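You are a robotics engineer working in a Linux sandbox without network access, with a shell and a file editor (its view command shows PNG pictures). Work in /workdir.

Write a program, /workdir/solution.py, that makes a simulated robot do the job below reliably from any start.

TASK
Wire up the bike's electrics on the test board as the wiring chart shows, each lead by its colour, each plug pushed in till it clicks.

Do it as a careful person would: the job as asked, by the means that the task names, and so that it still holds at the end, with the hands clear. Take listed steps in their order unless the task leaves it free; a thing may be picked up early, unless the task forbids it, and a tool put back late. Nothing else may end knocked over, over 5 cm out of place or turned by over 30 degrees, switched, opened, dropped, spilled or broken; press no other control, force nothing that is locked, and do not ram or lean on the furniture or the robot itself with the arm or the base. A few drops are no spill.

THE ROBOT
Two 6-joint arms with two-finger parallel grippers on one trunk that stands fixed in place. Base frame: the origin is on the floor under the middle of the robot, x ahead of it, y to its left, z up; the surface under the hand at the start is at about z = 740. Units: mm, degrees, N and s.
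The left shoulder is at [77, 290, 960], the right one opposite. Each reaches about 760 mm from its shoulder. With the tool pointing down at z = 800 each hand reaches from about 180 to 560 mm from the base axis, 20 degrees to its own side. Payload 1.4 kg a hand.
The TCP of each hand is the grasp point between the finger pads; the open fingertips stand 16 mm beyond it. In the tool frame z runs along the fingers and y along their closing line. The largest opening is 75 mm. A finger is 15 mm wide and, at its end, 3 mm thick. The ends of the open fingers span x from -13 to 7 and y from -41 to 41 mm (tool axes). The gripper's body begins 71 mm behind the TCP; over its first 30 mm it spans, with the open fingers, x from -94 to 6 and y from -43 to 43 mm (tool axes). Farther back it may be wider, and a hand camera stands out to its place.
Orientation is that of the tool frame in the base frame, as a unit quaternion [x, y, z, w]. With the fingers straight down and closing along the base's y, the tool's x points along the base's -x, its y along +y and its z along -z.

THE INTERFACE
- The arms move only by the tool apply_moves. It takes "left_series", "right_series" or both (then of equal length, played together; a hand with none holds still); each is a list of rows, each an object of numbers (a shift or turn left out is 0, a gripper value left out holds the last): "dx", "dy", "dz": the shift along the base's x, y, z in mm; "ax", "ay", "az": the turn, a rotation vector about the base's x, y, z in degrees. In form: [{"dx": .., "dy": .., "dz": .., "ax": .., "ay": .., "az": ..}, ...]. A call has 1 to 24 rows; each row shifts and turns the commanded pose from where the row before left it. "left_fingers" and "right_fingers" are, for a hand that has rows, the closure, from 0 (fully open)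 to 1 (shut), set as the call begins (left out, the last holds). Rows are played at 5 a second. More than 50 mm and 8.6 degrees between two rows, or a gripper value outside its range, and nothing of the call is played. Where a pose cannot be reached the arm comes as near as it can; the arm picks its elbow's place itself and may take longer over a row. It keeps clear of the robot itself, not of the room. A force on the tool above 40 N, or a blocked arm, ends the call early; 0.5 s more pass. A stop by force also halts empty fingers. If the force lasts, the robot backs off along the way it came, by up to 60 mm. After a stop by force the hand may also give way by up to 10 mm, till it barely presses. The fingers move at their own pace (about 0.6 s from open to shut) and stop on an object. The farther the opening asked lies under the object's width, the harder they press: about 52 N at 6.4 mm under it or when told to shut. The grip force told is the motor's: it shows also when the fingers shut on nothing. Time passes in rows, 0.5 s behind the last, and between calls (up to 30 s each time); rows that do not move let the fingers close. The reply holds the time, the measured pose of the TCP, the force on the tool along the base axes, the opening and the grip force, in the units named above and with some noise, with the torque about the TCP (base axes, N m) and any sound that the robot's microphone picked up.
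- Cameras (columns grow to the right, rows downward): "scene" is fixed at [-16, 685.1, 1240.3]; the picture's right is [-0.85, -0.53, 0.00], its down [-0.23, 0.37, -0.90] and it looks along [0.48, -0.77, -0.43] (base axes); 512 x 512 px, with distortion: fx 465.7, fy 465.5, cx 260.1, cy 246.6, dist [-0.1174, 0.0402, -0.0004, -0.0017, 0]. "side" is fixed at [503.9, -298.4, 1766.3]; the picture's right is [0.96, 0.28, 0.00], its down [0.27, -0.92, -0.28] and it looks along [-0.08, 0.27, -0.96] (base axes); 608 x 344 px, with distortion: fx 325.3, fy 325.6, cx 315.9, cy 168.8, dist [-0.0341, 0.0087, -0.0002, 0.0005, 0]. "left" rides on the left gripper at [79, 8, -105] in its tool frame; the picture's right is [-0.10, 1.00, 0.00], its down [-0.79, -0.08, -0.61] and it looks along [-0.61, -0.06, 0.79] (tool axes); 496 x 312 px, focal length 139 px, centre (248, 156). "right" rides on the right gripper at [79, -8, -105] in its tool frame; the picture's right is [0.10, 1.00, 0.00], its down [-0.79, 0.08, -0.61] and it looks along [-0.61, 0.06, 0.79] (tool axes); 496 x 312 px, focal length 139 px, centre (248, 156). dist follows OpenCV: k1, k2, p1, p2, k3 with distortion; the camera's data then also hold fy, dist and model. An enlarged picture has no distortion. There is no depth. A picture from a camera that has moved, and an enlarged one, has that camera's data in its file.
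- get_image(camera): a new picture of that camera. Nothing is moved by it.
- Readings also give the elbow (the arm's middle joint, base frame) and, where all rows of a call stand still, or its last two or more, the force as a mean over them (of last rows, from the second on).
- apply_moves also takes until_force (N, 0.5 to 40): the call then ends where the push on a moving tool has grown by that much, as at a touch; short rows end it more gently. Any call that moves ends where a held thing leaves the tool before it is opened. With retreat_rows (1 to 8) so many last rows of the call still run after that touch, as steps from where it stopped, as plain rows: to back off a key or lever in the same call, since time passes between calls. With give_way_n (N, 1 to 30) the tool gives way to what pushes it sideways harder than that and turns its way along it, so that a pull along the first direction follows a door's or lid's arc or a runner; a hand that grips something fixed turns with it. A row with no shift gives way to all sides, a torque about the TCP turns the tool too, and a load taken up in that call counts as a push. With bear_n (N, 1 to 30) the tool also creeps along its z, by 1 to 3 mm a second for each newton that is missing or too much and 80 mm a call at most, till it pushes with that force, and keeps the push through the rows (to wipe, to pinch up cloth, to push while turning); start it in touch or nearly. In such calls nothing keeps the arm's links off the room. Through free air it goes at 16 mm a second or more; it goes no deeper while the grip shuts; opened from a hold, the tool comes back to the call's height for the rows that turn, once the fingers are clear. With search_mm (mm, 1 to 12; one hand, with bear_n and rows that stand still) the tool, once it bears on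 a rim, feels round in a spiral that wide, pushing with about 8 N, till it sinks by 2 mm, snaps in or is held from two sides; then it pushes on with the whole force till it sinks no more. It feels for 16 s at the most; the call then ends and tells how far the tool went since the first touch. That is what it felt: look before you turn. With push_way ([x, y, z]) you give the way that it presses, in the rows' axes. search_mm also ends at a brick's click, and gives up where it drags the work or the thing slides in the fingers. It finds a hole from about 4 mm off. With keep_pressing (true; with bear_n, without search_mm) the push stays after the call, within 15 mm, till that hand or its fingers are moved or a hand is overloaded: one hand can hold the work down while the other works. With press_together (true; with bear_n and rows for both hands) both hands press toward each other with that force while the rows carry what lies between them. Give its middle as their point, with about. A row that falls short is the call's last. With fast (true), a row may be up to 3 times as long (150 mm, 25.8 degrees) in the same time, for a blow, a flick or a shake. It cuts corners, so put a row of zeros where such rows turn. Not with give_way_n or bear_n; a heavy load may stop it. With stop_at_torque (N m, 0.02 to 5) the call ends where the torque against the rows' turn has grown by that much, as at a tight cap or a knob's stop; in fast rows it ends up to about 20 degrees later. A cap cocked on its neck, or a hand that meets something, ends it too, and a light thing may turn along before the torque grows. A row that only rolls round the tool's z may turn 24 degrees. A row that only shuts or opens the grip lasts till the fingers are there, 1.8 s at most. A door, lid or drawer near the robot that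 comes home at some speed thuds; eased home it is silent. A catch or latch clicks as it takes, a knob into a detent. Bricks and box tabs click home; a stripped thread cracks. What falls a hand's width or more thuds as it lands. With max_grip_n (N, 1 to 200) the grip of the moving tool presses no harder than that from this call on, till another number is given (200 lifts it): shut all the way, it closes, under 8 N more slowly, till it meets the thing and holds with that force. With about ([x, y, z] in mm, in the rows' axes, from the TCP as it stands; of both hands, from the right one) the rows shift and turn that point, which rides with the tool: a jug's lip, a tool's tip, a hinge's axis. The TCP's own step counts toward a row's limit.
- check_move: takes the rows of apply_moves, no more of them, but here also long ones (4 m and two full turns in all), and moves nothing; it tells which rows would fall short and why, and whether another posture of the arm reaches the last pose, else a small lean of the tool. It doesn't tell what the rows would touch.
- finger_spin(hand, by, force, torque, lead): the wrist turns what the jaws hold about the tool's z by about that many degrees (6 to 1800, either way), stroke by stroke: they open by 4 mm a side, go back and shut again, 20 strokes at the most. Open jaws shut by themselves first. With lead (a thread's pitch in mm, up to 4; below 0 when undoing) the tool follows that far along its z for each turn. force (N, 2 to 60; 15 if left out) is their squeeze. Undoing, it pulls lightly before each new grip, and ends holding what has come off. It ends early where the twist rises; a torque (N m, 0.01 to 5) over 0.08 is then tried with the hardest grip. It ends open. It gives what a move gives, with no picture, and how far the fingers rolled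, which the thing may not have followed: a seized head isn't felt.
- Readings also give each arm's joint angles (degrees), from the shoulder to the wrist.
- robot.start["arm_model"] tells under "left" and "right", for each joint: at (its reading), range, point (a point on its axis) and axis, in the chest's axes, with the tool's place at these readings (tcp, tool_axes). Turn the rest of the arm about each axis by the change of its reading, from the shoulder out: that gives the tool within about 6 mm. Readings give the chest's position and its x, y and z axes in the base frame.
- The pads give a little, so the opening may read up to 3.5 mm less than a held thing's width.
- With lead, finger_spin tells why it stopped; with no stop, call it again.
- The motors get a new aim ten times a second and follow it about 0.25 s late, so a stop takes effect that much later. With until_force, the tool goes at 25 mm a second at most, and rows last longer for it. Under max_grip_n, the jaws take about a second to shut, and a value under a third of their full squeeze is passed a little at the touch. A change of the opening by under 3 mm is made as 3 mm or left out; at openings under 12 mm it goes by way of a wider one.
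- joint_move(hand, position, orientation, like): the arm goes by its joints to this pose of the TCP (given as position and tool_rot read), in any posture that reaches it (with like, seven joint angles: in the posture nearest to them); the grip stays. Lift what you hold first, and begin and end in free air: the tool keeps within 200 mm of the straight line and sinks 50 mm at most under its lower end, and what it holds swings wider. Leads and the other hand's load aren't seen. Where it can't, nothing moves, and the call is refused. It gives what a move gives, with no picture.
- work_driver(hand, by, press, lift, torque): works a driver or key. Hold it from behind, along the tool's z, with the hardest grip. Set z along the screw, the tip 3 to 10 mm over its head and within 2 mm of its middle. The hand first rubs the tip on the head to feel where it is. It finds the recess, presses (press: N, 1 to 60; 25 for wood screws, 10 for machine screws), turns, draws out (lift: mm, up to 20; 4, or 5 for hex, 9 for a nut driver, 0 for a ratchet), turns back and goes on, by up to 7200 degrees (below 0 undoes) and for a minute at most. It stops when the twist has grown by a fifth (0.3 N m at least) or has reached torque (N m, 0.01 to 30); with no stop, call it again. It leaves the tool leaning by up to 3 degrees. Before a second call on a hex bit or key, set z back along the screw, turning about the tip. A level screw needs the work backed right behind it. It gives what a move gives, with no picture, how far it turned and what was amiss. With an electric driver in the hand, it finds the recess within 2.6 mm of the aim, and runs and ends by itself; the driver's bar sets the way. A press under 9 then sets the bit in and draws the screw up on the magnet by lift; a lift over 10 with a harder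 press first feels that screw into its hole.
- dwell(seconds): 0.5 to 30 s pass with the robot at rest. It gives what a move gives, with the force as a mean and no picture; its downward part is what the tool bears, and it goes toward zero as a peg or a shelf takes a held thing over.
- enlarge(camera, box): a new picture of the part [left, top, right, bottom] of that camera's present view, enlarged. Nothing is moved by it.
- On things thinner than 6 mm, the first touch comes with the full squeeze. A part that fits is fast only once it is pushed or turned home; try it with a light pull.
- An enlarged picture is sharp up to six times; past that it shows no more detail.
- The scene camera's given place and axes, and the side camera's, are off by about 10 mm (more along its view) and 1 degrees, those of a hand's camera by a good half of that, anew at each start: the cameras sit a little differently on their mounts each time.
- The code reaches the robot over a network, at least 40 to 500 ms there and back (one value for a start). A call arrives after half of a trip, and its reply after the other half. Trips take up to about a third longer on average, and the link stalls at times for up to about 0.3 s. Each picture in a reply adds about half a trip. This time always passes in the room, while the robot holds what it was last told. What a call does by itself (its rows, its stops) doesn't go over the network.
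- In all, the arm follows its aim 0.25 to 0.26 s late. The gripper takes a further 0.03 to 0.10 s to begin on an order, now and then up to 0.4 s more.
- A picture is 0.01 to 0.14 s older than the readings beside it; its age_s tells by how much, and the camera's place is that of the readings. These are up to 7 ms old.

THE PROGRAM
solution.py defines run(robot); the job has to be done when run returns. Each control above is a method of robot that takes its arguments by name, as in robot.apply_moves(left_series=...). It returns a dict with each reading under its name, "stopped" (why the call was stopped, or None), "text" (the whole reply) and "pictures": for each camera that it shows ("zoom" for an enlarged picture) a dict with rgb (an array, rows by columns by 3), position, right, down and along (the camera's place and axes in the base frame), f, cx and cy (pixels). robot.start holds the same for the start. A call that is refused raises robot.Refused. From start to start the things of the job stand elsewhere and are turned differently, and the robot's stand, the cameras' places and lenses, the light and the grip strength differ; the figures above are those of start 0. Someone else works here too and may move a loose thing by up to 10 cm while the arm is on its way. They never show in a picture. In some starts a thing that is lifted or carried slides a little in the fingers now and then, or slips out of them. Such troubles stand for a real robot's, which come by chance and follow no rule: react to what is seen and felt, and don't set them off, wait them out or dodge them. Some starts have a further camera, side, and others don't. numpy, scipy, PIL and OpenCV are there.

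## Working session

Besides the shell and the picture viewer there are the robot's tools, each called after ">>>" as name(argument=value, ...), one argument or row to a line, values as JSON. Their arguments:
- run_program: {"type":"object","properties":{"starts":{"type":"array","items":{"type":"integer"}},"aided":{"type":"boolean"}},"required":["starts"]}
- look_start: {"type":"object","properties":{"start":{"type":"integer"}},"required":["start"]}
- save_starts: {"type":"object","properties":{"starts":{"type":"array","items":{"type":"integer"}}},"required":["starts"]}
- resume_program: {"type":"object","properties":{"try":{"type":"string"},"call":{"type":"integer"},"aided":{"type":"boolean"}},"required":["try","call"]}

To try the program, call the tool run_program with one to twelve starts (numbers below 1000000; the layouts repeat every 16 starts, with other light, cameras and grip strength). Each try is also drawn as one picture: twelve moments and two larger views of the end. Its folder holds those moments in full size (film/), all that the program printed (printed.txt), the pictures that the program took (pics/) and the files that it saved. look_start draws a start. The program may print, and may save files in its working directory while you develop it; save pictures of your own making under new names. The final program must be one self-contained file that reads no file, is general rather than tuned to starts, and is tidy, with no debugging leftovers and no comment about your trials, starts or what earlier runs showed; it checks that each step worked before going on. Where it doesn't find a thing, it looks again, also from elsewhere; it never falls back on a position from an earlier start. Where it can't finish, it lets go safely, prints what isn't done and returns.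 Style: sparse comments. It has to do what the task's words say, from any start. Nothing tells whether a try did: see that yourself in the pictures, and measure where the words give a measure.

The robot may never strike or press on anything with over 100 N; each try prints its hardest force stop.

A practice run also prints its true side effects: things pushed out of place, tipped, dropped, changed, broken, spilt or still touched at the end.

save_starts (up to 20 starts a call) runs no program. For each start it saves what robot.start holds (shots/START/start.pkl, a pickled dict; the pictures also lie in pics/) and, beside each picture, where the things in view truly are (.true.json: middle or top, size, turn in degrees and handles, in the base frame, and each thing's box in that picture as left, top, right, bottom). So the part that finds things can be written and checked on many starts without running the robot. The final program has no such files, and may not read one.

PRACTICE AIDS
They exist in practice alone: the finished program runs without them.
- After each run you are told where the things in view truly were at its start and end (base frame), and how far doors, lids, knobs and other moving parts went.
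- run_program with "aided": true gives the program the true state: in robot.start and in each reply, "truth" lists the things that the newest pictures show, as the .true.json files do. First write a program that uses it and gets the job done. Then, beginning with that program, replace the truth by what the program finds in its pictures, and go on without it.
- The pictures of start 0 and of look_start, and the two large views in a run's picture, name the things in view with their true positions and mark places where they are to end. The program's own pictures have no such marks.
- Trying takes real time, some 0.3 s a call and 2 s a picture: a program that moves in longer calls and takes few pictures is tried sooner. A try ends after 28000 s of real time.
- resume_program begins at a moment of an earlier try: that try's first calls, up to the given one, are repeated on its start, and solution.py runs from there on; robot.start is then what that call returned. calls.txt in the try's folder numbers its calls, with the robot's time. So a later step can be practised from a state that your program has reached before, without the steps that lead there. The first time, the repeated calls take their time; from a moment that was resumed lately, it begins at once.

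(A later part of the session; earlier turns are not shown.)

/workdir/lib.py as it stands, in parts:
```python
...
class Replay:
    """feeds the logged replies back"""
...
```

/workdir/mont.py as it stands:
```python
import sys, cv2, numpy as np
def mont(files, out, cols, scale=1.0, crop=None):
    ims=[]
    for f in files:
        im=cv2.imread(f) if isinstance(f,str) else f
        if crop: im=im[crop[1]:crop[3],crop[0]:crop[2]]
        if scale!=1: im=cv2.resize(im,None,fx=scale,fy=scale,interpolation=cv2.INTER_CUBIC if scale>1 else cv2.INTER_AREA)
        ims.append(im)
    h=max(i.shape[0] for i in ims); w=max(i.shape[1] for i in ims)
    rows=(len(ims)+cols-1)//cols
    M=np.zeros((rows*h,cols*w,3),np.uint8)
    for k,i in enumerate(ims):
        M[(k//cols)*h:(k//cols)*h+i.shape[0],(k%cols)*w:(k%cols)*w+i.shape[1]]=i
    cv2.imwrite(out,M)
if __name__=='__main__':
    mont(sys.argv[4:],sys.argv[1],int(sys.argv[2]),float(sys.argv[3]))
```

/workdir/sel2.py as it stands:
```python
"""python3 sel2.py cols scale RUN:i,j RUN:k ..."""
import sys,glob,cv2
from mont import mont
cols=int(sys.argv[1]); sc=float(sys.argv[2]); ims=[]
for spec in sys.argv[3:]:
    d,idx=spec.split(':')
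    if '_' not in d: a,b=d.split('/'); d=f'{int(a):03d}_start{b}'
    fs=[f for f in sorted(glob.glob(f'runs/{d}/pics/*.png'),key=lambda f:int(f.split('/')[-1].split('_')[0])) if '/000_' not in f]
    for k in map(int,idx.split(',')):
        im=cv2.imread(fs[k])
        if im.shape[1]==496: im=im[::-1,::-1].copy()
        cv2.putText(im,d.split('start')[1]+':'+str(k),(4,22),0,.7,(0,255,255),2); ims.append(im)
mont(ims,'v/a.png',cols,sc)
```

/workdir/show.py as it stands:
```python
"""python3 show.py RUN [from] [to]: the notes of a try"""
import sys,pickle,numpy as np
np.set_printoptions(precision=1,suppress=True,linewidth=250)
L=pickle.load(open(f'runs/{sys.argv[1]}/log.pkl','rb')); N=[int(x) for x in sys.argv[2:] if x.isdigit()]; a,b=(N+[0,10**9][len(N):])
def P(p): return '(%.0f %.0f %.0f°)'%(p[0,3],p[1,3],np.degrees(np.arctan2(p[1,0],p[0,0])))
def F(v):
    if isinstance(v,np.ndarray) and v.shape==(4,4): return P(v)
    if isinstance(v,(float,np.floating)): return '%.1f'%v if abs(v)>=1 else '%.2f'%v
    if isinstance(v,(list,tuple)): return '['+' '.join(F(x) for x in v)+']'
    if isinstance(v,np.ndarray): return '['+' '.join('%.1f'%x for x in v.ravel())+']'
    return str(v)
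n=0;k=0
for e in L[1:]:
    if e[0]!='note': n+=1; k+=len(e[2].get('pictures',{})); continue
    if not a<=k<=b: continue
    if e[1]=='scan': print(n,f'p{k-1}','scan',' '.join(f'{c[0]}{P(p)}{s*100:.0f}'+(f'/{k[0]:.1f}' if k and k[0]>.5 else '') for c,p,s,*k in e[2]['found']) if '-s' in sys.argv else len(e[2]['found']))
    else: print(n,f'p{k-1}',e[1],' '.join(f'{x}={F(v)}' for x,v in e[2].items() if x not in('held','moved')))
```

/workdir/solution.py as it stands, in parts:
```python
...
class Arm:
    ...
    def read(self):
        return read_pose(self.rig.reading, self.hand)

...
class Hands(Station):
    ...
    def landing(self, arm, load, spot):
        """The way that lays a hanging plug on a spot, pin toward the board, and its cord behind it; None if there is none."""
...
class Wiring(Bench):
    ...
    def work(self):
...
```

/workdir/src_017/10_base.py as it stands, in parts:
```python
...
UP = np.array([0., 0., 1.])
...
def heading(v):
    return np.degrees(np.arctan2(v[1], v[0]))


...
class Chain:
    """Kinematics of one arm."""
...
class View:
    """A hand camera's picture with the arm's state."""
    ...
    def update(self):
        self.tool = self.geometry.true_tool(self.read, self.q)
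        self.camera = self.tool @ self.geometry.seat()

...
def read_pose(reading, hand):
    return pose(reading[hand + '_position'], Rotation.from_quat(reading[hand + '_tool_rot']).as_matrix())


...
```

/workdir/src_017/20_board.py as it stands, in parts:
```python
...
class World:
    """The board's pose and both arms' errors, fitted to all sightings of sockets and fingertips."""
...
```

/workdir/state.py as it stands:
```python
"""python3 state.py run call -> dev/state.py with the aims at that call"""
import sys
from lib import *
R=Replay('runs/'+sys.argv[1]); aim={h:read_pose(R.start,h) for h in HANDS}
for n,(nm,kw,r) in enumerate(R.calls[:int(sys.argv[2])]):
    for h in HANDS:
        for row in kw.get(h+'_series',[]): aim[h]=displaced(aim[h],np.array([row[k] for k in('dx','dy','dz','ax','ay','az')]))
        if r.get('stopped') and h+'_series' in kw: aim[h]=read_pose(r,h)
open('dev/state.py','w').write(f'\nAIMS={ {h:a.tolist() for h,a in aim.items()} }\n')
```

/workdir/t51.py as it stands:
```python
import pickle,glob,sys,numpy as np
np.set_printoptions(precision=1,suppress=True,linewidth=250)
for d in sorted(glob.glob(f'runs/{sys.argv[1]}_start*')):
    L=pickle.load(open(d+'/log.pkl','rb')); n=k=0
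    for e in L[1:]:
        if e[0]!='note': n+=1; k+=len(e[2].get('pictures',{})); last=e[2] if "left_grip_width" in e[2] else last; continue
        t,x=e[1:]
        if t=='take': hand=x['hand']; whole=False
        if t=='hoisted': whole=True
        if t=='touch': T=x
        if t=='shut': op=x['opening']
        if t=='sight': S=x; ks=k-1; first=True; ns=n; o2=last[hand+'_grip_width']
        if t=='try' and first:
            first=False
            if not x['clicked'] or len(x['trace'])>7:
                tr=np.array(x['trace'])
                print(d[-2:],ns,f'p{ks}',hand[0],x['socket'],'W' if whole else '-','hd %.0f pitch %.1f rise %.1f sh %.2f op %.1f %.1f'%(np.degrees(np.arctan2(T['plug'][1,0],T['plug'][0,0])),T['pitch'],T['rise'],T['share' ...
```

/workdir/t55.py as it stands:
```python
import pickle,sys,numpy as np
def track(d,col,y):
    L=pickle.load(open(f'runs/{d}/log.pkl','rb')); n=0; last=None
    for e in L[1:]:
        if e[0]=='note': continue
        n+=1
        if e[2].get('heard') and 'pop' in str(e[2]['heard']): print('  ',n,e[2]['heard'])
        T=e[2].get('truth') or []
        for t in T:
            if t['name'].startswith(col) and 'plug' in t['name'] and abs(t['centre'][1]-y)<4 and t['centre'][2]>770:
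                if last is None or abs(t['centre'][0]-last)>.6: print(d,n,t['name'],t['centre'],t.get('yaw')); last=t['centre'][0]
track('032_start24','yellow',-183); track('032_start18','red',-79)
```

```bash
cd /workdir && cat > t63.py <<'E'
import pickle,glob,sys,numpy as np
np.set_printoptions(precision=0,suppress=True,linewidth=250)
k=0
for d in sorted(glob.glob(f'runs/{sys.argv[1]}_start*')):
    L=pickle.load(open(d+'/log.pkl','rb')); whole=False
    for e in L[1:]:
        if e[0]!='note': last=e[2]; continue
        t,x=e[1:]
        if t=='plan': col=x['colour']; whole=True; o=[]; spot=x['spot'][:3,3]
        if t=='tug': whole=False
        if whole and t in('hanging','landed'):
            P=sorted([t for t in last.get('truth') or [] if t['name']==col+' plug'],key=lambda t:t['centre'][2])
            Ld=[t for t in last.get('truth') or [] if t['name']==col+' lead']
            if len(P)==2: o.append(f"top{np.array(P[1]['centre'])-spot} low{np.array(P[0]['centre'])-spot} tilt{P[0].get('tilt')}")
            if t=='landed' and len(o)==2:
                k+=1
                if k%2: print(d[-2:],col[0],x['hand'][0],*o)
E
python3 t63.py 032
```

```text
16 r r top[ 66.  12. 496.] low[  8. -80. 108.] tilt11 top[-105.   27.  285.] low[-46.   1.   2.] tilt85
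16 w l top[ 68.  -2. 498.] low[ 26. -71. 108.] tilt9 top[-74.  -2. 310.] low[-47.  36.   5.] tilt67
16 p l top[ 65.  -5. 492.] low[ 29. -37. 178.] tilt10 top[-79. -11. 303.] low[-114.    6.   15.] tilt18
16 w l top[ 65.   1. 495.] low[ -0.  12. 101.] tilt9 top[-77.  -5. 309.] low[-38.   4.   4.] tilt74
17 y r top[ 52.   6. 498.] low[ 16.  54. 110.] tilt10 top[-91.   6. 310.] low[-67. -26.   5.] tilt67
17 p l top[ 47.  -4. 496.] low[-31.   2. 108.] tilt10 top[-136.  -11.  262.] low[-25.  13.   3.] tilt79
17 w l top[ 48. -15. 496.] low[ 31. -10.  95.] tilt5 top[-99. -19. 307.] low[-40.  12.   5.] tilt68
18 r r top[ 53.  21. 497.] low[19.  3. 98.] tilt4 top[-75.  26. 324.] low[-7. -2.  5.] tilt68
18 y l top[ 52.  -8. 498.] low[ 21.  18. 104.] tilt2 top[-139.  -20.  263.] low[-44.  22.   1.] tilt90
19 r r top[ 56.  10. 491.] low[ 18. -17.  93.] tilt2 top[-88.  20. 305.] low[-7. -9.  3.] tilt76
19 y r top[ 56.  11. 491.] low[-26.  32. 105.] tilt9 top[-87.  14. 306.] low[-38.  -8.   4.] tilt71
19 p l top[ 53.  -2. 496.] low[-11. -31. 106.] tilt7 top[-88.  -1. 308.] low[-60.  19.   8.] tilt62
19 w l top[ 53.  -4. 499.] low[ 21. -27. 100.] tilt7 top[-89.  -6. 309.] low[-26.  19.   5.] tilt65
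20 p r top[ 67.   8. 498.] low[ 30. -80. 112.] tilt10 top[-127.   22.  266.] low[-50.  -5.   1.] tilt90
20 o l top[ 59. -17. 498.] low[ 49. -43. 107.] tilt12 top[-113.  -27.  281.] low[-38.  40.   5.] tilt79
21 r r top[ 59.  16. 499.] low[-17. -38. 107.] tilt8 top[-127.   22.  260.] low[ 6. -3. -0.] tilt90
21 p r top[ 54.  12. 491.] low[ 14.  24. 100.] tilt9 top[-96.  23. 298.] low[-14. -35.   4.] tilt74
21 o l top[ 61.  -7. 489.] low[ 41.  93. 106.] tilt14 top[-87. -18. 302.] low[-51.  -7.   5.] tilt66
22 r r top[ 56.  -1. 498.] low[ 17. -23. 100.] tilt2 top[-109.    8.  285.] low[-10. -16.   1.] tilt87
22 w l top[ 63. -16. 501.] low[ 38. -90. 112.] tilt16 top[-81. -20. 307.] low[-46.  40.   4.] tilt74
22 y r top[ 52.  -2. 496.] low[-11.  30. 106.] tilt9 top[-92.   5. 309.] low[-80. -29.   6.] tilt62
22 p l top[ 60. -21. 497.] low[ -2. -12. 109.] tilt8 top[-123.  -27.  266.] low[-16.  -6.   3.] tilt79
23 r r top[ 63.   4. 495.] low[ 20. -24.  97.] tilt1 top[-81.  14. 305.] low[-35.  -7.   4.] tilt75
23 y r top[ 67.   1. 495.] low[ 59. -57. 114.] tilt22 top[-74.   3. 307.] low[-64.  28.   6.] tilt63
23 p l top[ 65.  -8. 498.] low[  2. -49. 109.] tilt10 top[-96. -13. 282.] low[-31.  22.   5.] tilt68
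24 r r top[ 59.  15. 492.] low[  3. -24.  96.] tilt3 top[-66.  23. 325.] low[ 2. -4.  5.] tilt65
24 p r top[ 60.  20. 496.] low[ 47.  51. 114.] tilt9 top[-91.  30. 301.] low[-37. -31.   9.] tilt52
24 o l top[ 55.   0. 495.] low[ 30. -24. 103.] tilt9 top[-93. -13. 308.] low[-56.  41.   6.] tilt63
25 r r top[ 68.  -6. 494.] low[ 27. -37.  96.] tilt3 top[-97.   6. 280.] low[ -8. -11.   1.] tilt90
25 p r top[ 69.   3. 500.] low[ 44. -83. 114.] tilt10 top[-123.   16.  264.] low[-21.   9.   2.] tilt83
25 w l top[ 72. -15. 497.] low[ 22. -59. 104.] tilt11 top[-93. -20. 286.] low[2. 7. 1.] tilt87
25 o l top[ 67. -12. 498.] low[ 42. -59. 110.] tilt14 top[-122.  -29.  261.] low[-45.  42.  -0.] tilt90
```

```bash
cd /workdir && python3 t55.py; cat > t64.py <<'E'
import pickle,glob,sys
from lib import *
for d in sorted(glob.glob(f'runs/{sys.argv[1]}_start*')):
    L=pickle.load(open(d+'/log.pkl','rb')); n=0; seen=set()
    for e in L[1:]:
        if e[0]=='note': lastnote=e[1]; continue
        n+=1; r=e[2]
        k=[k for k in r if 'out of reach' in k]
        if k or r.get('stopped'):
            h='left' if 'left_series' in e[1] else 'right'
            p=read_pose(r,h); key=tuple((p[:3,3]/30).round())
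            if key in seen: continue
            seen.add(key)
            yaw=heading(np.cross(p[:3,1],UP)); tilt=np.degrees(np.arccos(-p[2,2]))
            print(d[-2:],n,lastnote,h[0],p[:3,3].round(),'yaw%.0f tilt%.0f'%(yaw,tilt),np.round(r[h+'_joint angles'])[Chain.JOINTS],(str(r[k[0]])[:100] if k else r['stopped'][:60]))
E
python3 t64.py 032
```

```text
032_start24 106 yellow plug [270.0, -183.0, 1010.0] -156.0
032_start24 258 yellow plug [407.0, -182.0, 802.0] 92.0
032_start24 259 yellow plug [437.0, -184.0, 778.0] 91.0
032_start24 260 yellow plug [442.0, -182.0, 779.0] 91.0
032_start24 262 yellow plug [457.0, -183.0, 778.0] 91.0
032_start24 263 yellow plug [460.0, -183.0, 778.0] 91.0
032_start24 264 yellow plug [466.0, -183.0, 779.0] 91.0
032_start24 265 yellow plug [467.0, -184.0, 778.0] 91.0
032_start24 266 yellow plug [470.0, -184.0, 778.0] 91.0
032_start24 267 yellow plug [472.0, -184.0, 778.0] 91.0
032_start24 268 yellow plug [479.0, -183.0, 778.0] 90.0
032_start24 313 yellow plug [475.0, -183.0, 777.0] 89.0
   428 pop
032_start18 110 red plug [381.0, -77.0, 847.0] 114.0
032_start18 189 red plug [406.0, -77.0, 804.0] 91.0
032_start18 190 red plug [434.0, -81.0, 779.0] 91.0
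032_start18 191 red plug [441.0, -77.0, 778.0] 91.0
032_start18 193 red plug [454.0, -80.0, 781.0] 91.0
032_start18 194 red plug [458.0, -77.0, 778.0] 91.0
032_start18 195 red plug [461.0, -78.0, 778.0] 91.0
032_start18 196 red plug [463.0, -79.0, 778.0] 91.0
032_start18 197 red plug [467.0, -77.0, 778.0] 91.0
032_start18 198 red plug [470.0, -78.0, 778.0] 90.0
032_start18 199 red plug [474.0, -78.0, 778.0] 91.0
032_start18 200 red plug [479.0, -78.0, 777.0] 90.0
   290 pop
   576 pop
032_start18 576 red plug [478.0, -77.0, 782.0] 88.0
032_start18 578 red plug [477.0, -78.0, 778.0] 91.0
16 291 tug l [216. 273. 831.] yaw-101 tilt19 [  5. -15. 152.  45.  71. -96.] row 14 (row 14: the arm would meet the robot's body; short by 9.0 mm and 7.0 degrees)
16 580 take l [307. 376. 826.] yaw-20 tilt37 [-27.  -7. 153.   6.  65. -41.] row 9 (row 9: the arm would meet the robot's body; short by 5.0 mm and 1.0 degrees)
16 777 try l [448. 329. 790.] yaw-0 tilt34 [ -6.  23. 128.  -6.  85.  -4.] stopped in row 24 (left hand): the arm was blocked; the comm
17 306 put r [ 425. -305.  772.] yaw-2 tilt36 [ -1.  23. 138. -16.  90.   1.] stopped in row 6 (right hand): the force on the tool passed 
17 578 put r [ 420. -415.  752.] yaw-2 tilt36 [-21.  29. 134. -17.  78. -15.] stopped in row 2 (right hand): the force on the tool passed 
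17 765 sight l [507. 278. 782.] yaw1 tilt32 [  3.  34. 111.   2.  92.   4.] stopped in row 24 (left hand): the arm was blocked; the comm
18 317 tug l [224.  88. 822.] yaw-84 tilt17 [ 52.   6. 136.  24.  81. -31.] row 11 (row 11: the arm would meet the robot's body; short by 5.0 mm and 2.0 degrees)
18 334 tug l [226.  86. 821.] yaw-84 tilt17 [ 52.   6. 136.  23.  82. -31.] row 11 (row 11: the arm would meet the robot's body; short by 7.0 mm and 3.0 degrees)
18 628 try r [ 453. -245.  789.] yaw-1 tilt41 [ 10.  23. 135. -19.  97.   8.] stopped in row 2 (right hand): the force on the tool passed 
19 692 sight r [ 508. -296.  798.] yaw-3 tilt33 [ -0.  32. 112.   3.  89.   3.] stopped in row 24 (right hand): the arm was blocked; the com
20 339 put r [400. -81. 772.] yaw-1 tilt41 [ 40.  30. 128. -12. 115.  34.] row 1 (row 1: the arm can't take that pose from this posture; short by 0.0 mm and 4.0 degrees)
20 378 close l [359. 218. 762.] yaw-7 tilt38 [ 17.  18. 154. -29.  96.   9.] stopped in row 7 (left hand): the force on the tool passed i
21 144 sight r [ 510. -363.  795.] yaw3 tilt31 [ -9.  35. 107.   8.  84. -10.] stopped in row 24 (right hand): the arm was blocked; the com
23 375 close r [ 352. -316.  759.] yaw22 tilt36 [ -8.  17. 154. -24.  74. -26.] stopped in row 7 (right hand): the force on the tool passed 
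24 47 touch r [ 367. -132.  760.] yaw11 tilt37 [ 30.  23. 144. -23.  96.  18.] stopped in row 1 (right hand): the force on the tool passed 
24 244 put r [ 353. -105.  771.] yaw6 tilt61 [ 44.  32. 158. -65. 119.  27.] stopped in row 5 (right hand): the force on the tool passed 
24 310 shut r [ 398. -236.  761.] yaw-21 tilt38 [ 14.  22. 144. -21. 106.  33.] stopped in row 1 (right hand): the force on the tool passed 
```

```bash
cd /workdir && cat state2.py; cat t52.py
cat > cap.py <<'E'
"""python3 cap.py RUN...: replays a try with its own program and keeps all views (surv/views_RUN.pkl)"""
import sys,pickle,lib,copy
from lib import *
for d in sys.argv[1:]:
    src=open(f'runs/{d}/solution.py').read().split('import pickle as _pickle')[0]
    G={'__name__':'m'}; exec(src,G); out=[]
    G['note']=lambda *a,**k:None; G['FORCE_TUG']=lambda *a:False
    R=Replay(f'runs/{d}'); job=G['Wiring'](R)
    look=G['Arm'].look
    def lk(self,box):
        v=look(self,box); f=sys._getframe(1); names=[f.f_code.co_name,f.f_back.f_code.co_name]
        tr=job.rig.reading.get('truth')
        if job.world.board is not None:
            out.append(dict(k=R.k-1,n=R.n,names=names,hand=self.hand,rgb=v.rgb,f=v.f,centre=v.centre,tool=v.tool,camera=v.camera,opening=v.opening,white=v.geometry.white,board=job.world.board.copy(),filled=set(job.filled),truth=tr,held=job.held))
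        return v
    G['Arm'].look=lk
    try: job.work()
    except Replay.End: pass
    print(d,R.n,len(R.calls),len(out)); pickle.dump(out,open(f'surv/views_{d}.pkl','wb'))
E
(python3 cap.py 032_start16 032_start18 032_start20 032_start22 032_start24 & python3 cap.py 032_start17 032_start19 032_start21 032_start23 032_start25; wait)
```

```text
"""python3 state2.py RUN:CALL ... -> dev/state.py: what the job knows at these calls, keyed by the robot's time"""
import sys,pickle,base64,zlib
import lib, numpy as np
S={}
for spec in sys.argv[1:]:
    run,call=spec.split(':')
    src=open(f'runs/{run}/solution.py').read(); dev=src[src.index('def run(robot):'):]; src=src[:src.index('import pickle as _pickle')]
    R=lib.Replay('runs/'+run,int(call)); ns={}
    def note(kind,**d):
        if 'HOOK' in ns: ns['HOOK'](kind,d)
    ns['note']=note; ns['ROBOT']=R; ns['FORCE_TUG']=lambda *a:False; exec(src,ns)
    job=ns['Wiring'](R)
    try: job.work()
    except lib.Replay.End: pass
    st={k:v for k,v in R.start.items() if k not in('pictures','truth','text')}
    st['pictures']={h:{**R.start['pictures'][h],'rgb':np.ones((1,1,3))} for h in lib.HANDS}
    S[round(R.calls[int(call)-1][2].get('t',0),1)]=dict(start=st,errors=[a.geometry.errors for a in job.arms],white=[a.geometry.white for a in job.arms],aim=[a.aim for a in job.arms],board=job.world.board,held=job.held,chart=job.chart,filled=job.filled,wall=job.rig.wall,parked=[a in job.parked for a in job.arms],name=spec)
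    print(spec,R.n,list(S)[-1])
open('dev/state.py','w').write(f'''
import pickle as _p, base64 as _b, zlib as _z
STATES=_p.loads(_z.decompress(_b.b64decode({base64.b64encode(zlib.compress(pickle.dumps(S)))!r})))
def restore(robot):
    s=STATES[min(STATES,key=lambda t:abs(t-robot.start['t']))]; now=robot.start; robot.start=s['start']
    job=Wiring(robot); robot.start=job.rig.reading=now
    for a,e,w,m,p in zip(job.arms,s['errors'],s['white'],s['aim'],s['parked']):
        a.geometry.errors,a.geometry.white,a.aim=e,w,m
        if p: job.parked.add(a)
    job.world.board,job.held,job.chart,job.filled,job.rig.wall=s['board'],s['held'],s['chart'],s['filled'],s['wall']
    return job
''')
"""sight pictures with the assumed held plug drawn: RUN/start:pic ..."""
import sys
from lib import *
import lib
ims=[]
for spec in sys.argv[1:]:
    d,idx=spec.split(':'); a,b=d.split('/'); d=f'runs/{int(a):03d}_start{b}'; idx=list(map(int,idx.split(',')))
    src=open(d+'/solution.py').read(); src=src[:src.index('import pickle as _pickle')]
    R=Replay(d); ns={}
    def note(kind,**x):
        if kind=='sight' and R.k-1 in idx:
            v=job.world.views[-1]; im=cv2.resize(v.rgb,None,fx=2,fy=2,interpolation=cv2.INTER_CUBIC)[...,::-1].copy()
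            draw_plug(im,v,v.tool@x['held'],2)
            c=(v.project(apply(v.tool@x['held'],[3,0,0]))*2).astype(int)
            im=im[max(c[1]-190,0):c[1]+190,max(c[0]-190,0):c[0]+190][::-1,::-1].copy(); im=cv2.resize(im,(380,380))
            cv2.putText(im,f'{b}:{R.k-1}',(4,22),0,.7,(0,255,255),2); ims.append(im)
            if R.k-1==max(idx): raise Replay.End
    ns['note']=note; ns['FORCE_TUG']=lambda *a:False; exec(src,ns)
    job=ns['Wiring'](R)
    try: job.work()
    except Replay.End: pass
mont(ims,'v/a.png',4,1)
032_start17 849 850 141
032_start19 850 850 132
032_start21 750 751 130
032_start23 782 783 157
032_start25 579 580 91
032_start16 850 850 146
032_start18 825 826 168
032_start20 518 519 88
032_start22 559 560 105
032_start24 744 745 144
```

```bash
cd /workdir && cat >> lib.py <<'E'
class _G: pass
def load_views(d):
    out=[]
    for x in pickle.load(open(f'/workdir/surv/views_{d}.pkl','rb')):
        v=View.__new__(View); v.__dict__.update(x); v.geometry=_G(); v.geometry.white=x['white']; v.geometry.hand=x['hand']; v.shades=None; v.holes={}
        v.world=World([]); v.world.board=x['board']; v.run=d; out.append(v)
    return out
CHART='white purple purple orange white red orange yellow red blue yellow green blue green'.split()
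E
cat > t65.py <<'E'
from lib import *
for s in (20,22,24,18,25):
    V=[v for v in load_views(f'032_start{s}') if 'check' in v.names]
    print(s,[v.k for v in V])
E
python3 t65.py; python3 sel2.py 2 1.5 32/20:104,105,106,107
```

```text
20 [94, 95, 96, 97]
22 [111, 112, 113, 114]
24 [92, 93, 94, 95]
18 [64, 65, 66, 67, 124, 125, 126, 127]
25 [97, 98, 99, 100]Traceback (most recent call last):
  File "/workdir/sel2.py", line 10, in <module>
    im=cv2.imread(fs[k])
                  ~~^^^
IndexError: list index out of range
```

```bash
cd /workdir && python3 sel2.py 2 1.5 32/24:92,93,94,95
```

```text
(no output)
```

View /workdir/v/a.png

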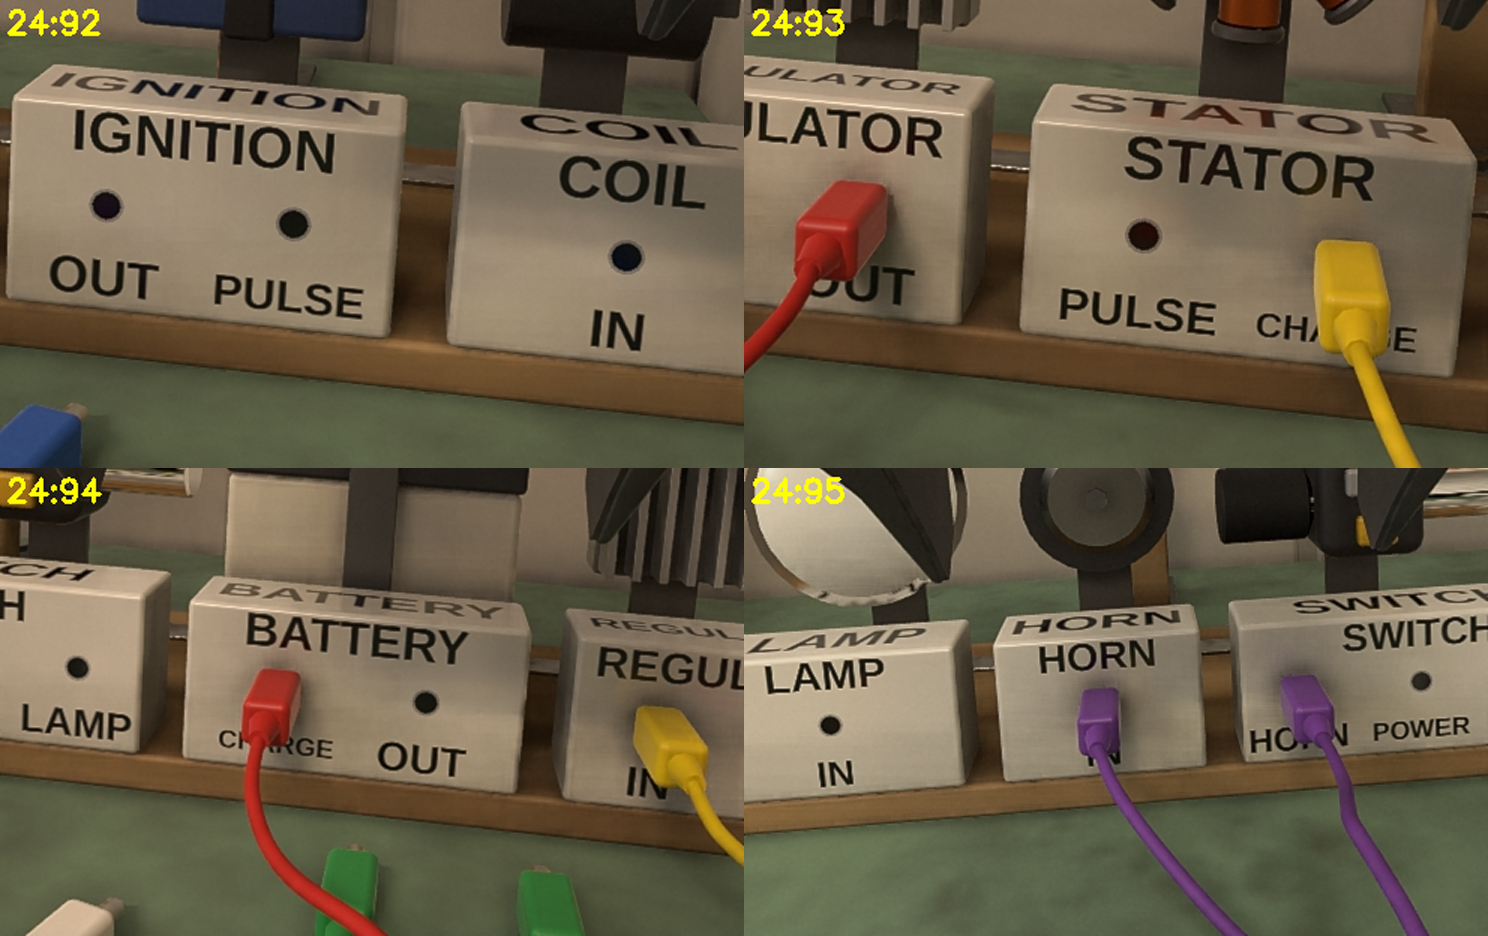

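```bash
cd /workdir && python3 show.py 032_start24 58 70 | cut -c1-220; python3 - <<'E'
import pickle,glob,numpy as np,collections
# crowding at hover vs. outcome
R=collections.defaultdict(list)
for d in sorted(glob.glob('/workdir/runs/032_start*')):
    L=pickle.load(open(d+'/log.pkl','rb')); c=None
    for e in L[1:]:
        if e[0]!='note': continue
        t,x=e[1:]
        if t=='close': c=x['crowding']
        if c is not None and t in('hoisted','sight','trouble','put'):
            R[min(int(c*2),6)/2].append('ok' if t!='trouble' else x['text'][4:9]+x['text'][-8:]); c=None
for k in sorted(R): print(k,dict(collections.Counter(R[k])))
E
```

```text
231 p57 close colour=yellow plug=(302 -90 60°) share=0.51 crowding=1.9
235 p58 touch colour=yellow toe=1.6 pitch=-29.5 rise=0.53 share=0.68 off=[-7.7 0.4 -1.2] plug=(298 -97 61°)
240 p59 touch colour=yellow toe=1.5 pitch=-24.7 rise=1.2 share=0.72 off=[-1.3 -1.7 -2.1] plug=(298 -99 61°)
241 p59 shut opening=11.9
242 p59 trouble colour=yellow text=the yellow plug did not go in
242 p59 put colour=yellow spot=(380 -135 -0°)
247 p59 resync gap=[-0.4 5.9 -1.0 2.0 0.9 0.5]
249 p60 scan 10
249 p60 take colour=yellow hand=right plug=(381 -108 28°) socket=10
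251 p61 close colour=yellow plug=(383 -106 28°) share=0.95 crowding=0.00
255 p62 touch colour=yellow toe=0.04 pitch=6.9 rise=0.62 share=1.0 off=[-2.5 0.2 0.1] plug=(380 -107 29°)
256 p62 shut opening=12.1
261 p63 sight socket=10 holes=[9 11] shift=[0.1 0.1 -0.4]
268 p63 try socket=10 aim=[0 0] trace=[[-8.9 0.3 -0.4] [-3.1 0.6 0.3] [-2.3 -0.2 -0.3] [0.8 -0.1 -0.8] [5.6 -0.8 1.0] [10.4 0.2 -0.1]] clicked=True stopped=None
272 p64 scan 7
275 p65 scan 5
275 p65 plan colour=purple hand=left socket=2 spot=(383 281 -0°) cost=3.3
275 p65 take colour=purple hand=left plug=(351 -239 -61°) socket=2
277 p66 close colour=purple plug=(351 -239 -60°) share=0.95 crowding=2.9
277 p66 trouble colour=purple text=something lies on or beside the purple plug
280 p67 scan 7
280 p67 tug colour=purple hand=right cord=(303 -142 -65°) length=130 tilt=20.0 spot=(403 -283 -0°)
282 p68 cord colour=purple cord=(303 -142 -65°) best=0.94 shift=0.00
287 p68 shut opening=1.7
289 p68 hoisted opening=1.5 hook=[338.9 -142.7 920.8] hand=right
290 p68 hanging opening=1.5 hook=[445.2 -281.8 922.6] hand=right
291 p68 landed opening=1.5 spot=(403 -283 -0°) hand=right
295 p69 scan 7
0.0 {'ok': 163, 'greenot go in': 4, 'yelloot go in': 1, 'fingered plug': 1, 'fingenge plug': 12, 'fingeeen plug': 4, 'fingeug alone': 1, 'orangexpected': 1, 'fingelow plug': 1, 'ped iured one': 1}
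0.5 {'fingelow plug': 2, 'ok': 1}
1.0 {'thingnge plug': 2, 'thingite plug': 1}
1.5 {'thingeen plug': 2, 'thingnge plug': 1, 'thinglow plug': 2, 'ok': 1, 'yelloot go in': 1}
2.0 {'thingite plug': 2, 'thingred plug': 1, 'thingeen plug': 2, 'ok': 1, 'thinglow plug': 1}
2.5 {'thingred plug': 1, 'thingeen plug': 1, 'thingple plug': 1}
3.0 {'orangexpected': 1, 'purplexpected': 1, 'thingple plug': 1, 'thingeen plug': 4, 'reen ug there': 1, 'thinglow plug': 1, 'thinglue plug': 1}
```

```bash
cd /workdir && python3 show.py 032_start24 70 73 | cut -c1-220; python3 sel2.py 4 .75 32/24:69,70,71,72 32/18:36,112,120,67 32/17:26,43,29,32 32/22:44,53,72,47
```

```text
295 p69 scan 7
297 p70 scan 7
297 p70 plan colour=purple hand=right socket=None spot=(382 69 -0°) cost=113.1
297 p70 take colour=purple hand=right plug=(400 -247 -18°) socket=None
299 p71 close colour=purple plug=(402 -249 -19°) share=0.97 crowding=0.00
303 p72 touch colour=purple toe=-0.23 pitch=0.78 rise=-0.78 share=0.97 off=[-4.0 -5.4 0.2] plug=(399 -253 -18°)
```

View /workdir/v/a.png

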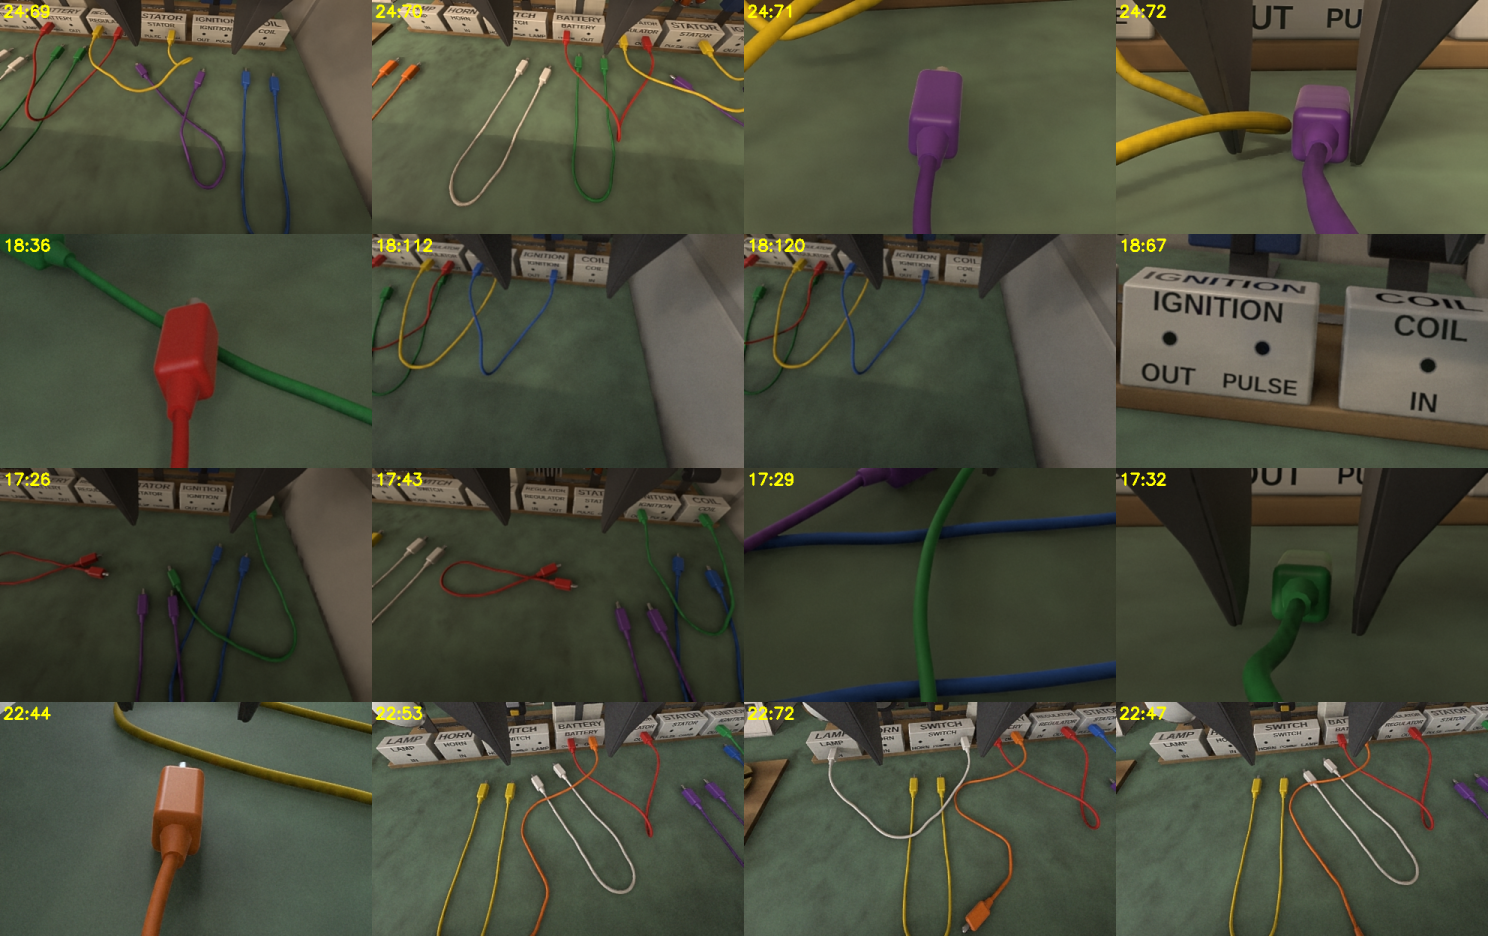

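```bash
cd /workdir && python3 t53.py 032; echo; python3 t51.py 032 | cut -c1-260 | head -30
```

```text
left 1 50 mean pin [ 0.9  0.1 -0.2] [7.7 1.5 0.9] [11.7  0.5  0.9] pitch [ 0.1 -0.6 -1.4] yaw [-0.   0.1  0.2] roll [0.  0.2 0.1] heldpitch 0.8 [-1.3  0.   0.1]
left 1 50 sd   pin [0.9 0.6 0.8] [1.5 1.6 0.5] [1.5 1.  1. ] pitch [0.3 0.4 0.6] yaw [0.2 0.3 0.5] roll [0.2 0.4 0.5] heldpitch 1.7 [1.6 0.  0.5]
left 2 8 mean pin [ 1.   0.3 -1. ] [6.3 1.1 0.6] [8.8 0.1 1.9] pitch [ 0.2 -0.4 -1.2] yaw [0.1 0.  0.2] roll [0.1 0.2 0.3] heldpitch 1.3 [-0.4  0.   0.1]
left 2 8 sd   pin [1.1 0.5 1.7] [1.4 1.8 1.3] [0.8 0.8 1.9] pitch [0.3 0.5 0.7] yaw [0.1 0.2 0.4] roll [0.2 0.5 0.7] heldpitch 1.9 [1.9 0.  0.3]
left 9 3 mean pin [0.9 0.1 0.3] [5.6 0.  3.2] [4.4 0.1 3.6] pitch [-0.6 -1.  -0.5] yaw [-0.  -0.1 -0. ] roll [-0.1 -0.4 -0.4] heldpitch -0.9 [-0.6  0.   0.4]
left 9 3 sd   pin [1.3 0.1 0.2] [1.  0.6 0.1] [0.5 0.8 0.7] pitch [0.2 0.3 0.4] yaw [0.1 0.3 0.4] roll [0.2 0.2 0.4] heldpitch 1.2 [1.4 0.  0.1]
right 1 67 mean pin [ 0.4  0.1 -0.4] [ 6.5 -0.5  1.1] [10.4 -0.1  1.2] pitch [ 0.2 -0.5 -1.5] yaw [-0.  -0.1 -0.2] roll [-0.1 -0.1  0. ] heldpitch 0.8 [-1.8  0.  -0.1]
right 1 67 sd   pin [1.2 0.6 0.7] [1.5 1.6 0.7] [1.6 1.  1.1] pitch [0.3 0.4 0.5] yaw [0.2 0.3 0.4] roll [0.3 0.4 0.5] heldpitch 2.5 [1.8 0.  0.9]
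right 2 11 mean pin [ 0.3  0.1 -0. ] [5.8 0.8 1.3] [7.3 0.6 2.9] pitch [ 0.1 -0.3 -0.9] yaw [0.  0.1 0.1] roll [0.1 0.1 0.1] heldpitch -0.2 [-0.9  0.  -0.1]
right 2 11 sd   pin [1.  0.5 0.7] [1.  1.  0.7] [1.3 0.5 0.6] pitch [0.3 0.3 0.5] yaw [0.2 0.2 0.3] roll [0.1 0.2 0.4] heldpitch 1.6 [1.2 0.  0.3]
right 9 14 mean pin [ 0.4  0.2 -0.4] [5.8 0.5 1.4] [6.  0.2 3.8] pitch [-0.2 -0.4 -0.7] yaw [0.1 0.1 0.1] roll [0.2 0.3 0.3] heldpitch 0.5 [-0.3  0.  -0.2]
right 9 14 sd   pin [1.  0.5 0.7] [1.1 1.4 0.8] [1.6 0.7 1.4] pitch [0.4 0.8 0.9] yaw [0.2 0.3 0.3] roll [0.3 0.5 0.5] heldpitch 4.5 [1.1 0.  0.5]

heldpitch -99 -6 [0, 0, 0, 0]
heldpitch -6 -2.5 [1, 1, 0, 4]
heldpitch -2.5 -1 [1, 0, 0, 1]
heldpitch -1 0 [7, 2, 1, 3]
heldpitch 0 1 [99, 14, 0, 7]
heldpitch 1 2.5 [3, 1, 0, 1]
heldpitch 2.5 99 [6, 1, 0, 1]
0 [9, 1, 0, 3] 1 [7, 2, 0, 0] 2 [7, 2, 1, 0] 3 [9, 0, 0, 0] 4 [8, 2, 0, 0] 5 [11, 0, 0, 1] 6 [9, 1, 0, 0] 7 [9, 1, 0, 0] 8 [8, 1, 0, 0] 9 [8, 2, 0, 1] 10 [8, 2, 0, 1] 11 [9, 2, 0, 4] 12 [7, 2, 0, 3] 13 [8, 1, 0, 4] 
16 [14, 1, 0, 2] 17 [13, 0, 0, 6] 18 [13, 1, 0, 1] 19 [13, 1, 0, 4] 20 [12, 2, 0, 1] 21 [12, 1, 0, 1] 22 [10, 4, 0, 0] 23 [8, 4, 0, 0] 24 [12, 2, 0, 0] 25 [10, 3, 1, 2] 
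16 194 p46 r 13 - hd -59 pitch 5.5 rise -1.2 sh 0.88 op 12.2 12.2 off [ 0.9 -0.4] [-1.7  0.6  0.3  4.1  2.8  2.2  3.5  0.6  4.9  3.9  0.7  5.   4.  -0.2  4.5] False
16 754 p143 l 0 W hd -105 pitch 1.0 rise 0.4 sh 0.79 op 12.0 12.0 off [ 1.3 -1.3] [ 1.8  0.1  0.   6.8 -0.6  3.4  4.8  0.6  3.2  4.6  0.1  1.4  4.7 -0.4  0.3] False
17 279 p64 r 10 - hd -77 pitch 1.6 rise -0.1 sh 0.82 op 12.2 12.2 off [0.7 0.8] [ 0.9 -0.6 -0.4  6.9 -0.4  1.2  6.9  0.6  3.9  7.8  0.5  7.5  7.9  0.1  7.6] False
17 455 p90 r 12 W hd -37 pitch 0.9 rise 0.1 sh 0.94 op 12.2 12.0 off [-0.6  0.7] [ 1.3 -0.2  0.1  5.5  2.3  0.9  6.3  0.9  5.1  7.   1.   5.5  7.   0.5  5. ] False
17 502 p94 r 12 W hd 71 pitch 1.4 rise -0.5 sh 1.00 op 12.0 12.0 off [-0.1  0.1] [-1.1  1.2 -2.6  5.3  1.3 -0.4  5.8  1.1  2.1  6.7  0.9  2.3  6.3  0.   2. ] False
17 549 p98 r 12 W hd 28 pitch 0.9 rise 0.5 sh 0.97 op 12.0 12.0 off [0.8 0.7] [ 1.1 -0.2 -0.2  7.1  0.7  1.4  8.   0.6  3.9  8.6  0.2  6.6  8.5  0.1  6.3] False
17 621 p106 r 9 - hd -33 pitch 0.6 rise 0.2 sh 0.94 op 12.0 12.0 off [1.3 0.2] [ 1.6  0.1  0.2  6.6 -0.1  1.2  8.2  0.3  3.5  9.   0.1  4.5  8.8 -0.2  4.4] False
17 754 p125 l 0 - hd 46 pitch -0.1 rise 0.7 sh 0.97 op 12.0 12.0 off [-0.6  2.8] [ 1.8 -0.   0.3  5.7 -0.2  3.1  3.7 -1.1  3.1  3.8 -2.5  2.5  6.2 -1.5 -1.6] False
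18 613 p133 r 11 W hd -25 pitch -1.2 rise -0.3 sh 0.50 op 12.0 12.0 off [-0.2 -1.5] [ 1.2 -0.2 -0.1  7.6 -1.5  3.1  7.5 -0.6  1.2  8.7 -0.3  1.   9.8 -0.8  0.7] False
19 364 p76 r 11 W hd -30 pitch 3.3 rise -1.4 sh 0.97 op 11.9 11.9 off [-0.4 -1. ] [ 0.1  0.7 -0.8  4.4  1.   2.1  6.3  0.5  4.1  7.   0.6  4.6  7.1 -0.3  4.9] False
19 470 p90 r 13 - hd -102 pitch 3.7 rise -1.2 sh 0.81 op 11.9 11.9 off [ 0.6 -1.6] [-0.5 -0.2  0.2  5.8  1.   1.6  5.3 -0.8  2.8  5.8 -0.7  5.3  5.8 -0.3  4.7] False
19 681 p125 r 11 W hd -44 pitch 3.0 rise -1.5 sh 0.73 op 11.9 11.9 off [ 0.  -0.9] [-0.7  0.1 -0.1  5.3 -0.9  1.5  5.2  0.   6.4  5.4  0.1  6.7  5.3 -0.8  6.8] False
19 730 p129 r 11 W hd -20 pitch -13.9 rise -1.2 sh 0.96 op 12.2 11.9 off [-2.8 -1. ] [ 1.8  0.3 -0.5  3.8 -0.8  0.5  2.1 -1.2  1.7] False
20 311 p66 r 5 - hd 24 pitch 0.4 rise -0.7 sh 0.94 op 11.8 11.8 off [1.6 0.9] [ 0.8  0.2  0.   6.5 -1.6  1.5  7.1 -0.9  4.8  7.8 -0.4  7.8  8.1 -0.5  7.5] False
21 134 p37 r 13 - hd -69 pitch 4.8 rise -0.5 sh 0.88 op 12.1 12.1 off [1.4 1.6] [ 0.6  0.2 -1.2  6.5  1.7  2.5  6.6  0.5  4.5  7.7  0.2  4.4  7.5 -0.   3.8] False
25 145 p39 r 13 - hd -53 pitch 2.9 rise -1.2 sh 0.84 op 12.0 12.0 off [-0.3 -1.4] [-0.3  0.5 -0.9  5.4  2.   0.8  5.2  0.9  4.3  6.6  1.3  4.2  6.8  1.2  4.5] False
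25 395 p75 l 2 - hd 8 pitch 2.6 rise 0.0 sh 0.94 op 12.0 12.0 off [3.3 0.1] [ 1.   0.2  0.3  6.9  3.1  1.8  7.5  1.4  4.6  9.7  1.6  4.7 11.4  1.1  4.7] True
25 426 p79 l 0 W hd 4 pitch 3.6 rise -0.0 sh 0.97 op 12.0 12.0 off [-1.4  0.8] [-0.9  0.3  0.6  4.4  0.9  3.1  4.7  0.7  4.6  5.6  0.9  4.6  5.8  0.6  4.8] False
```

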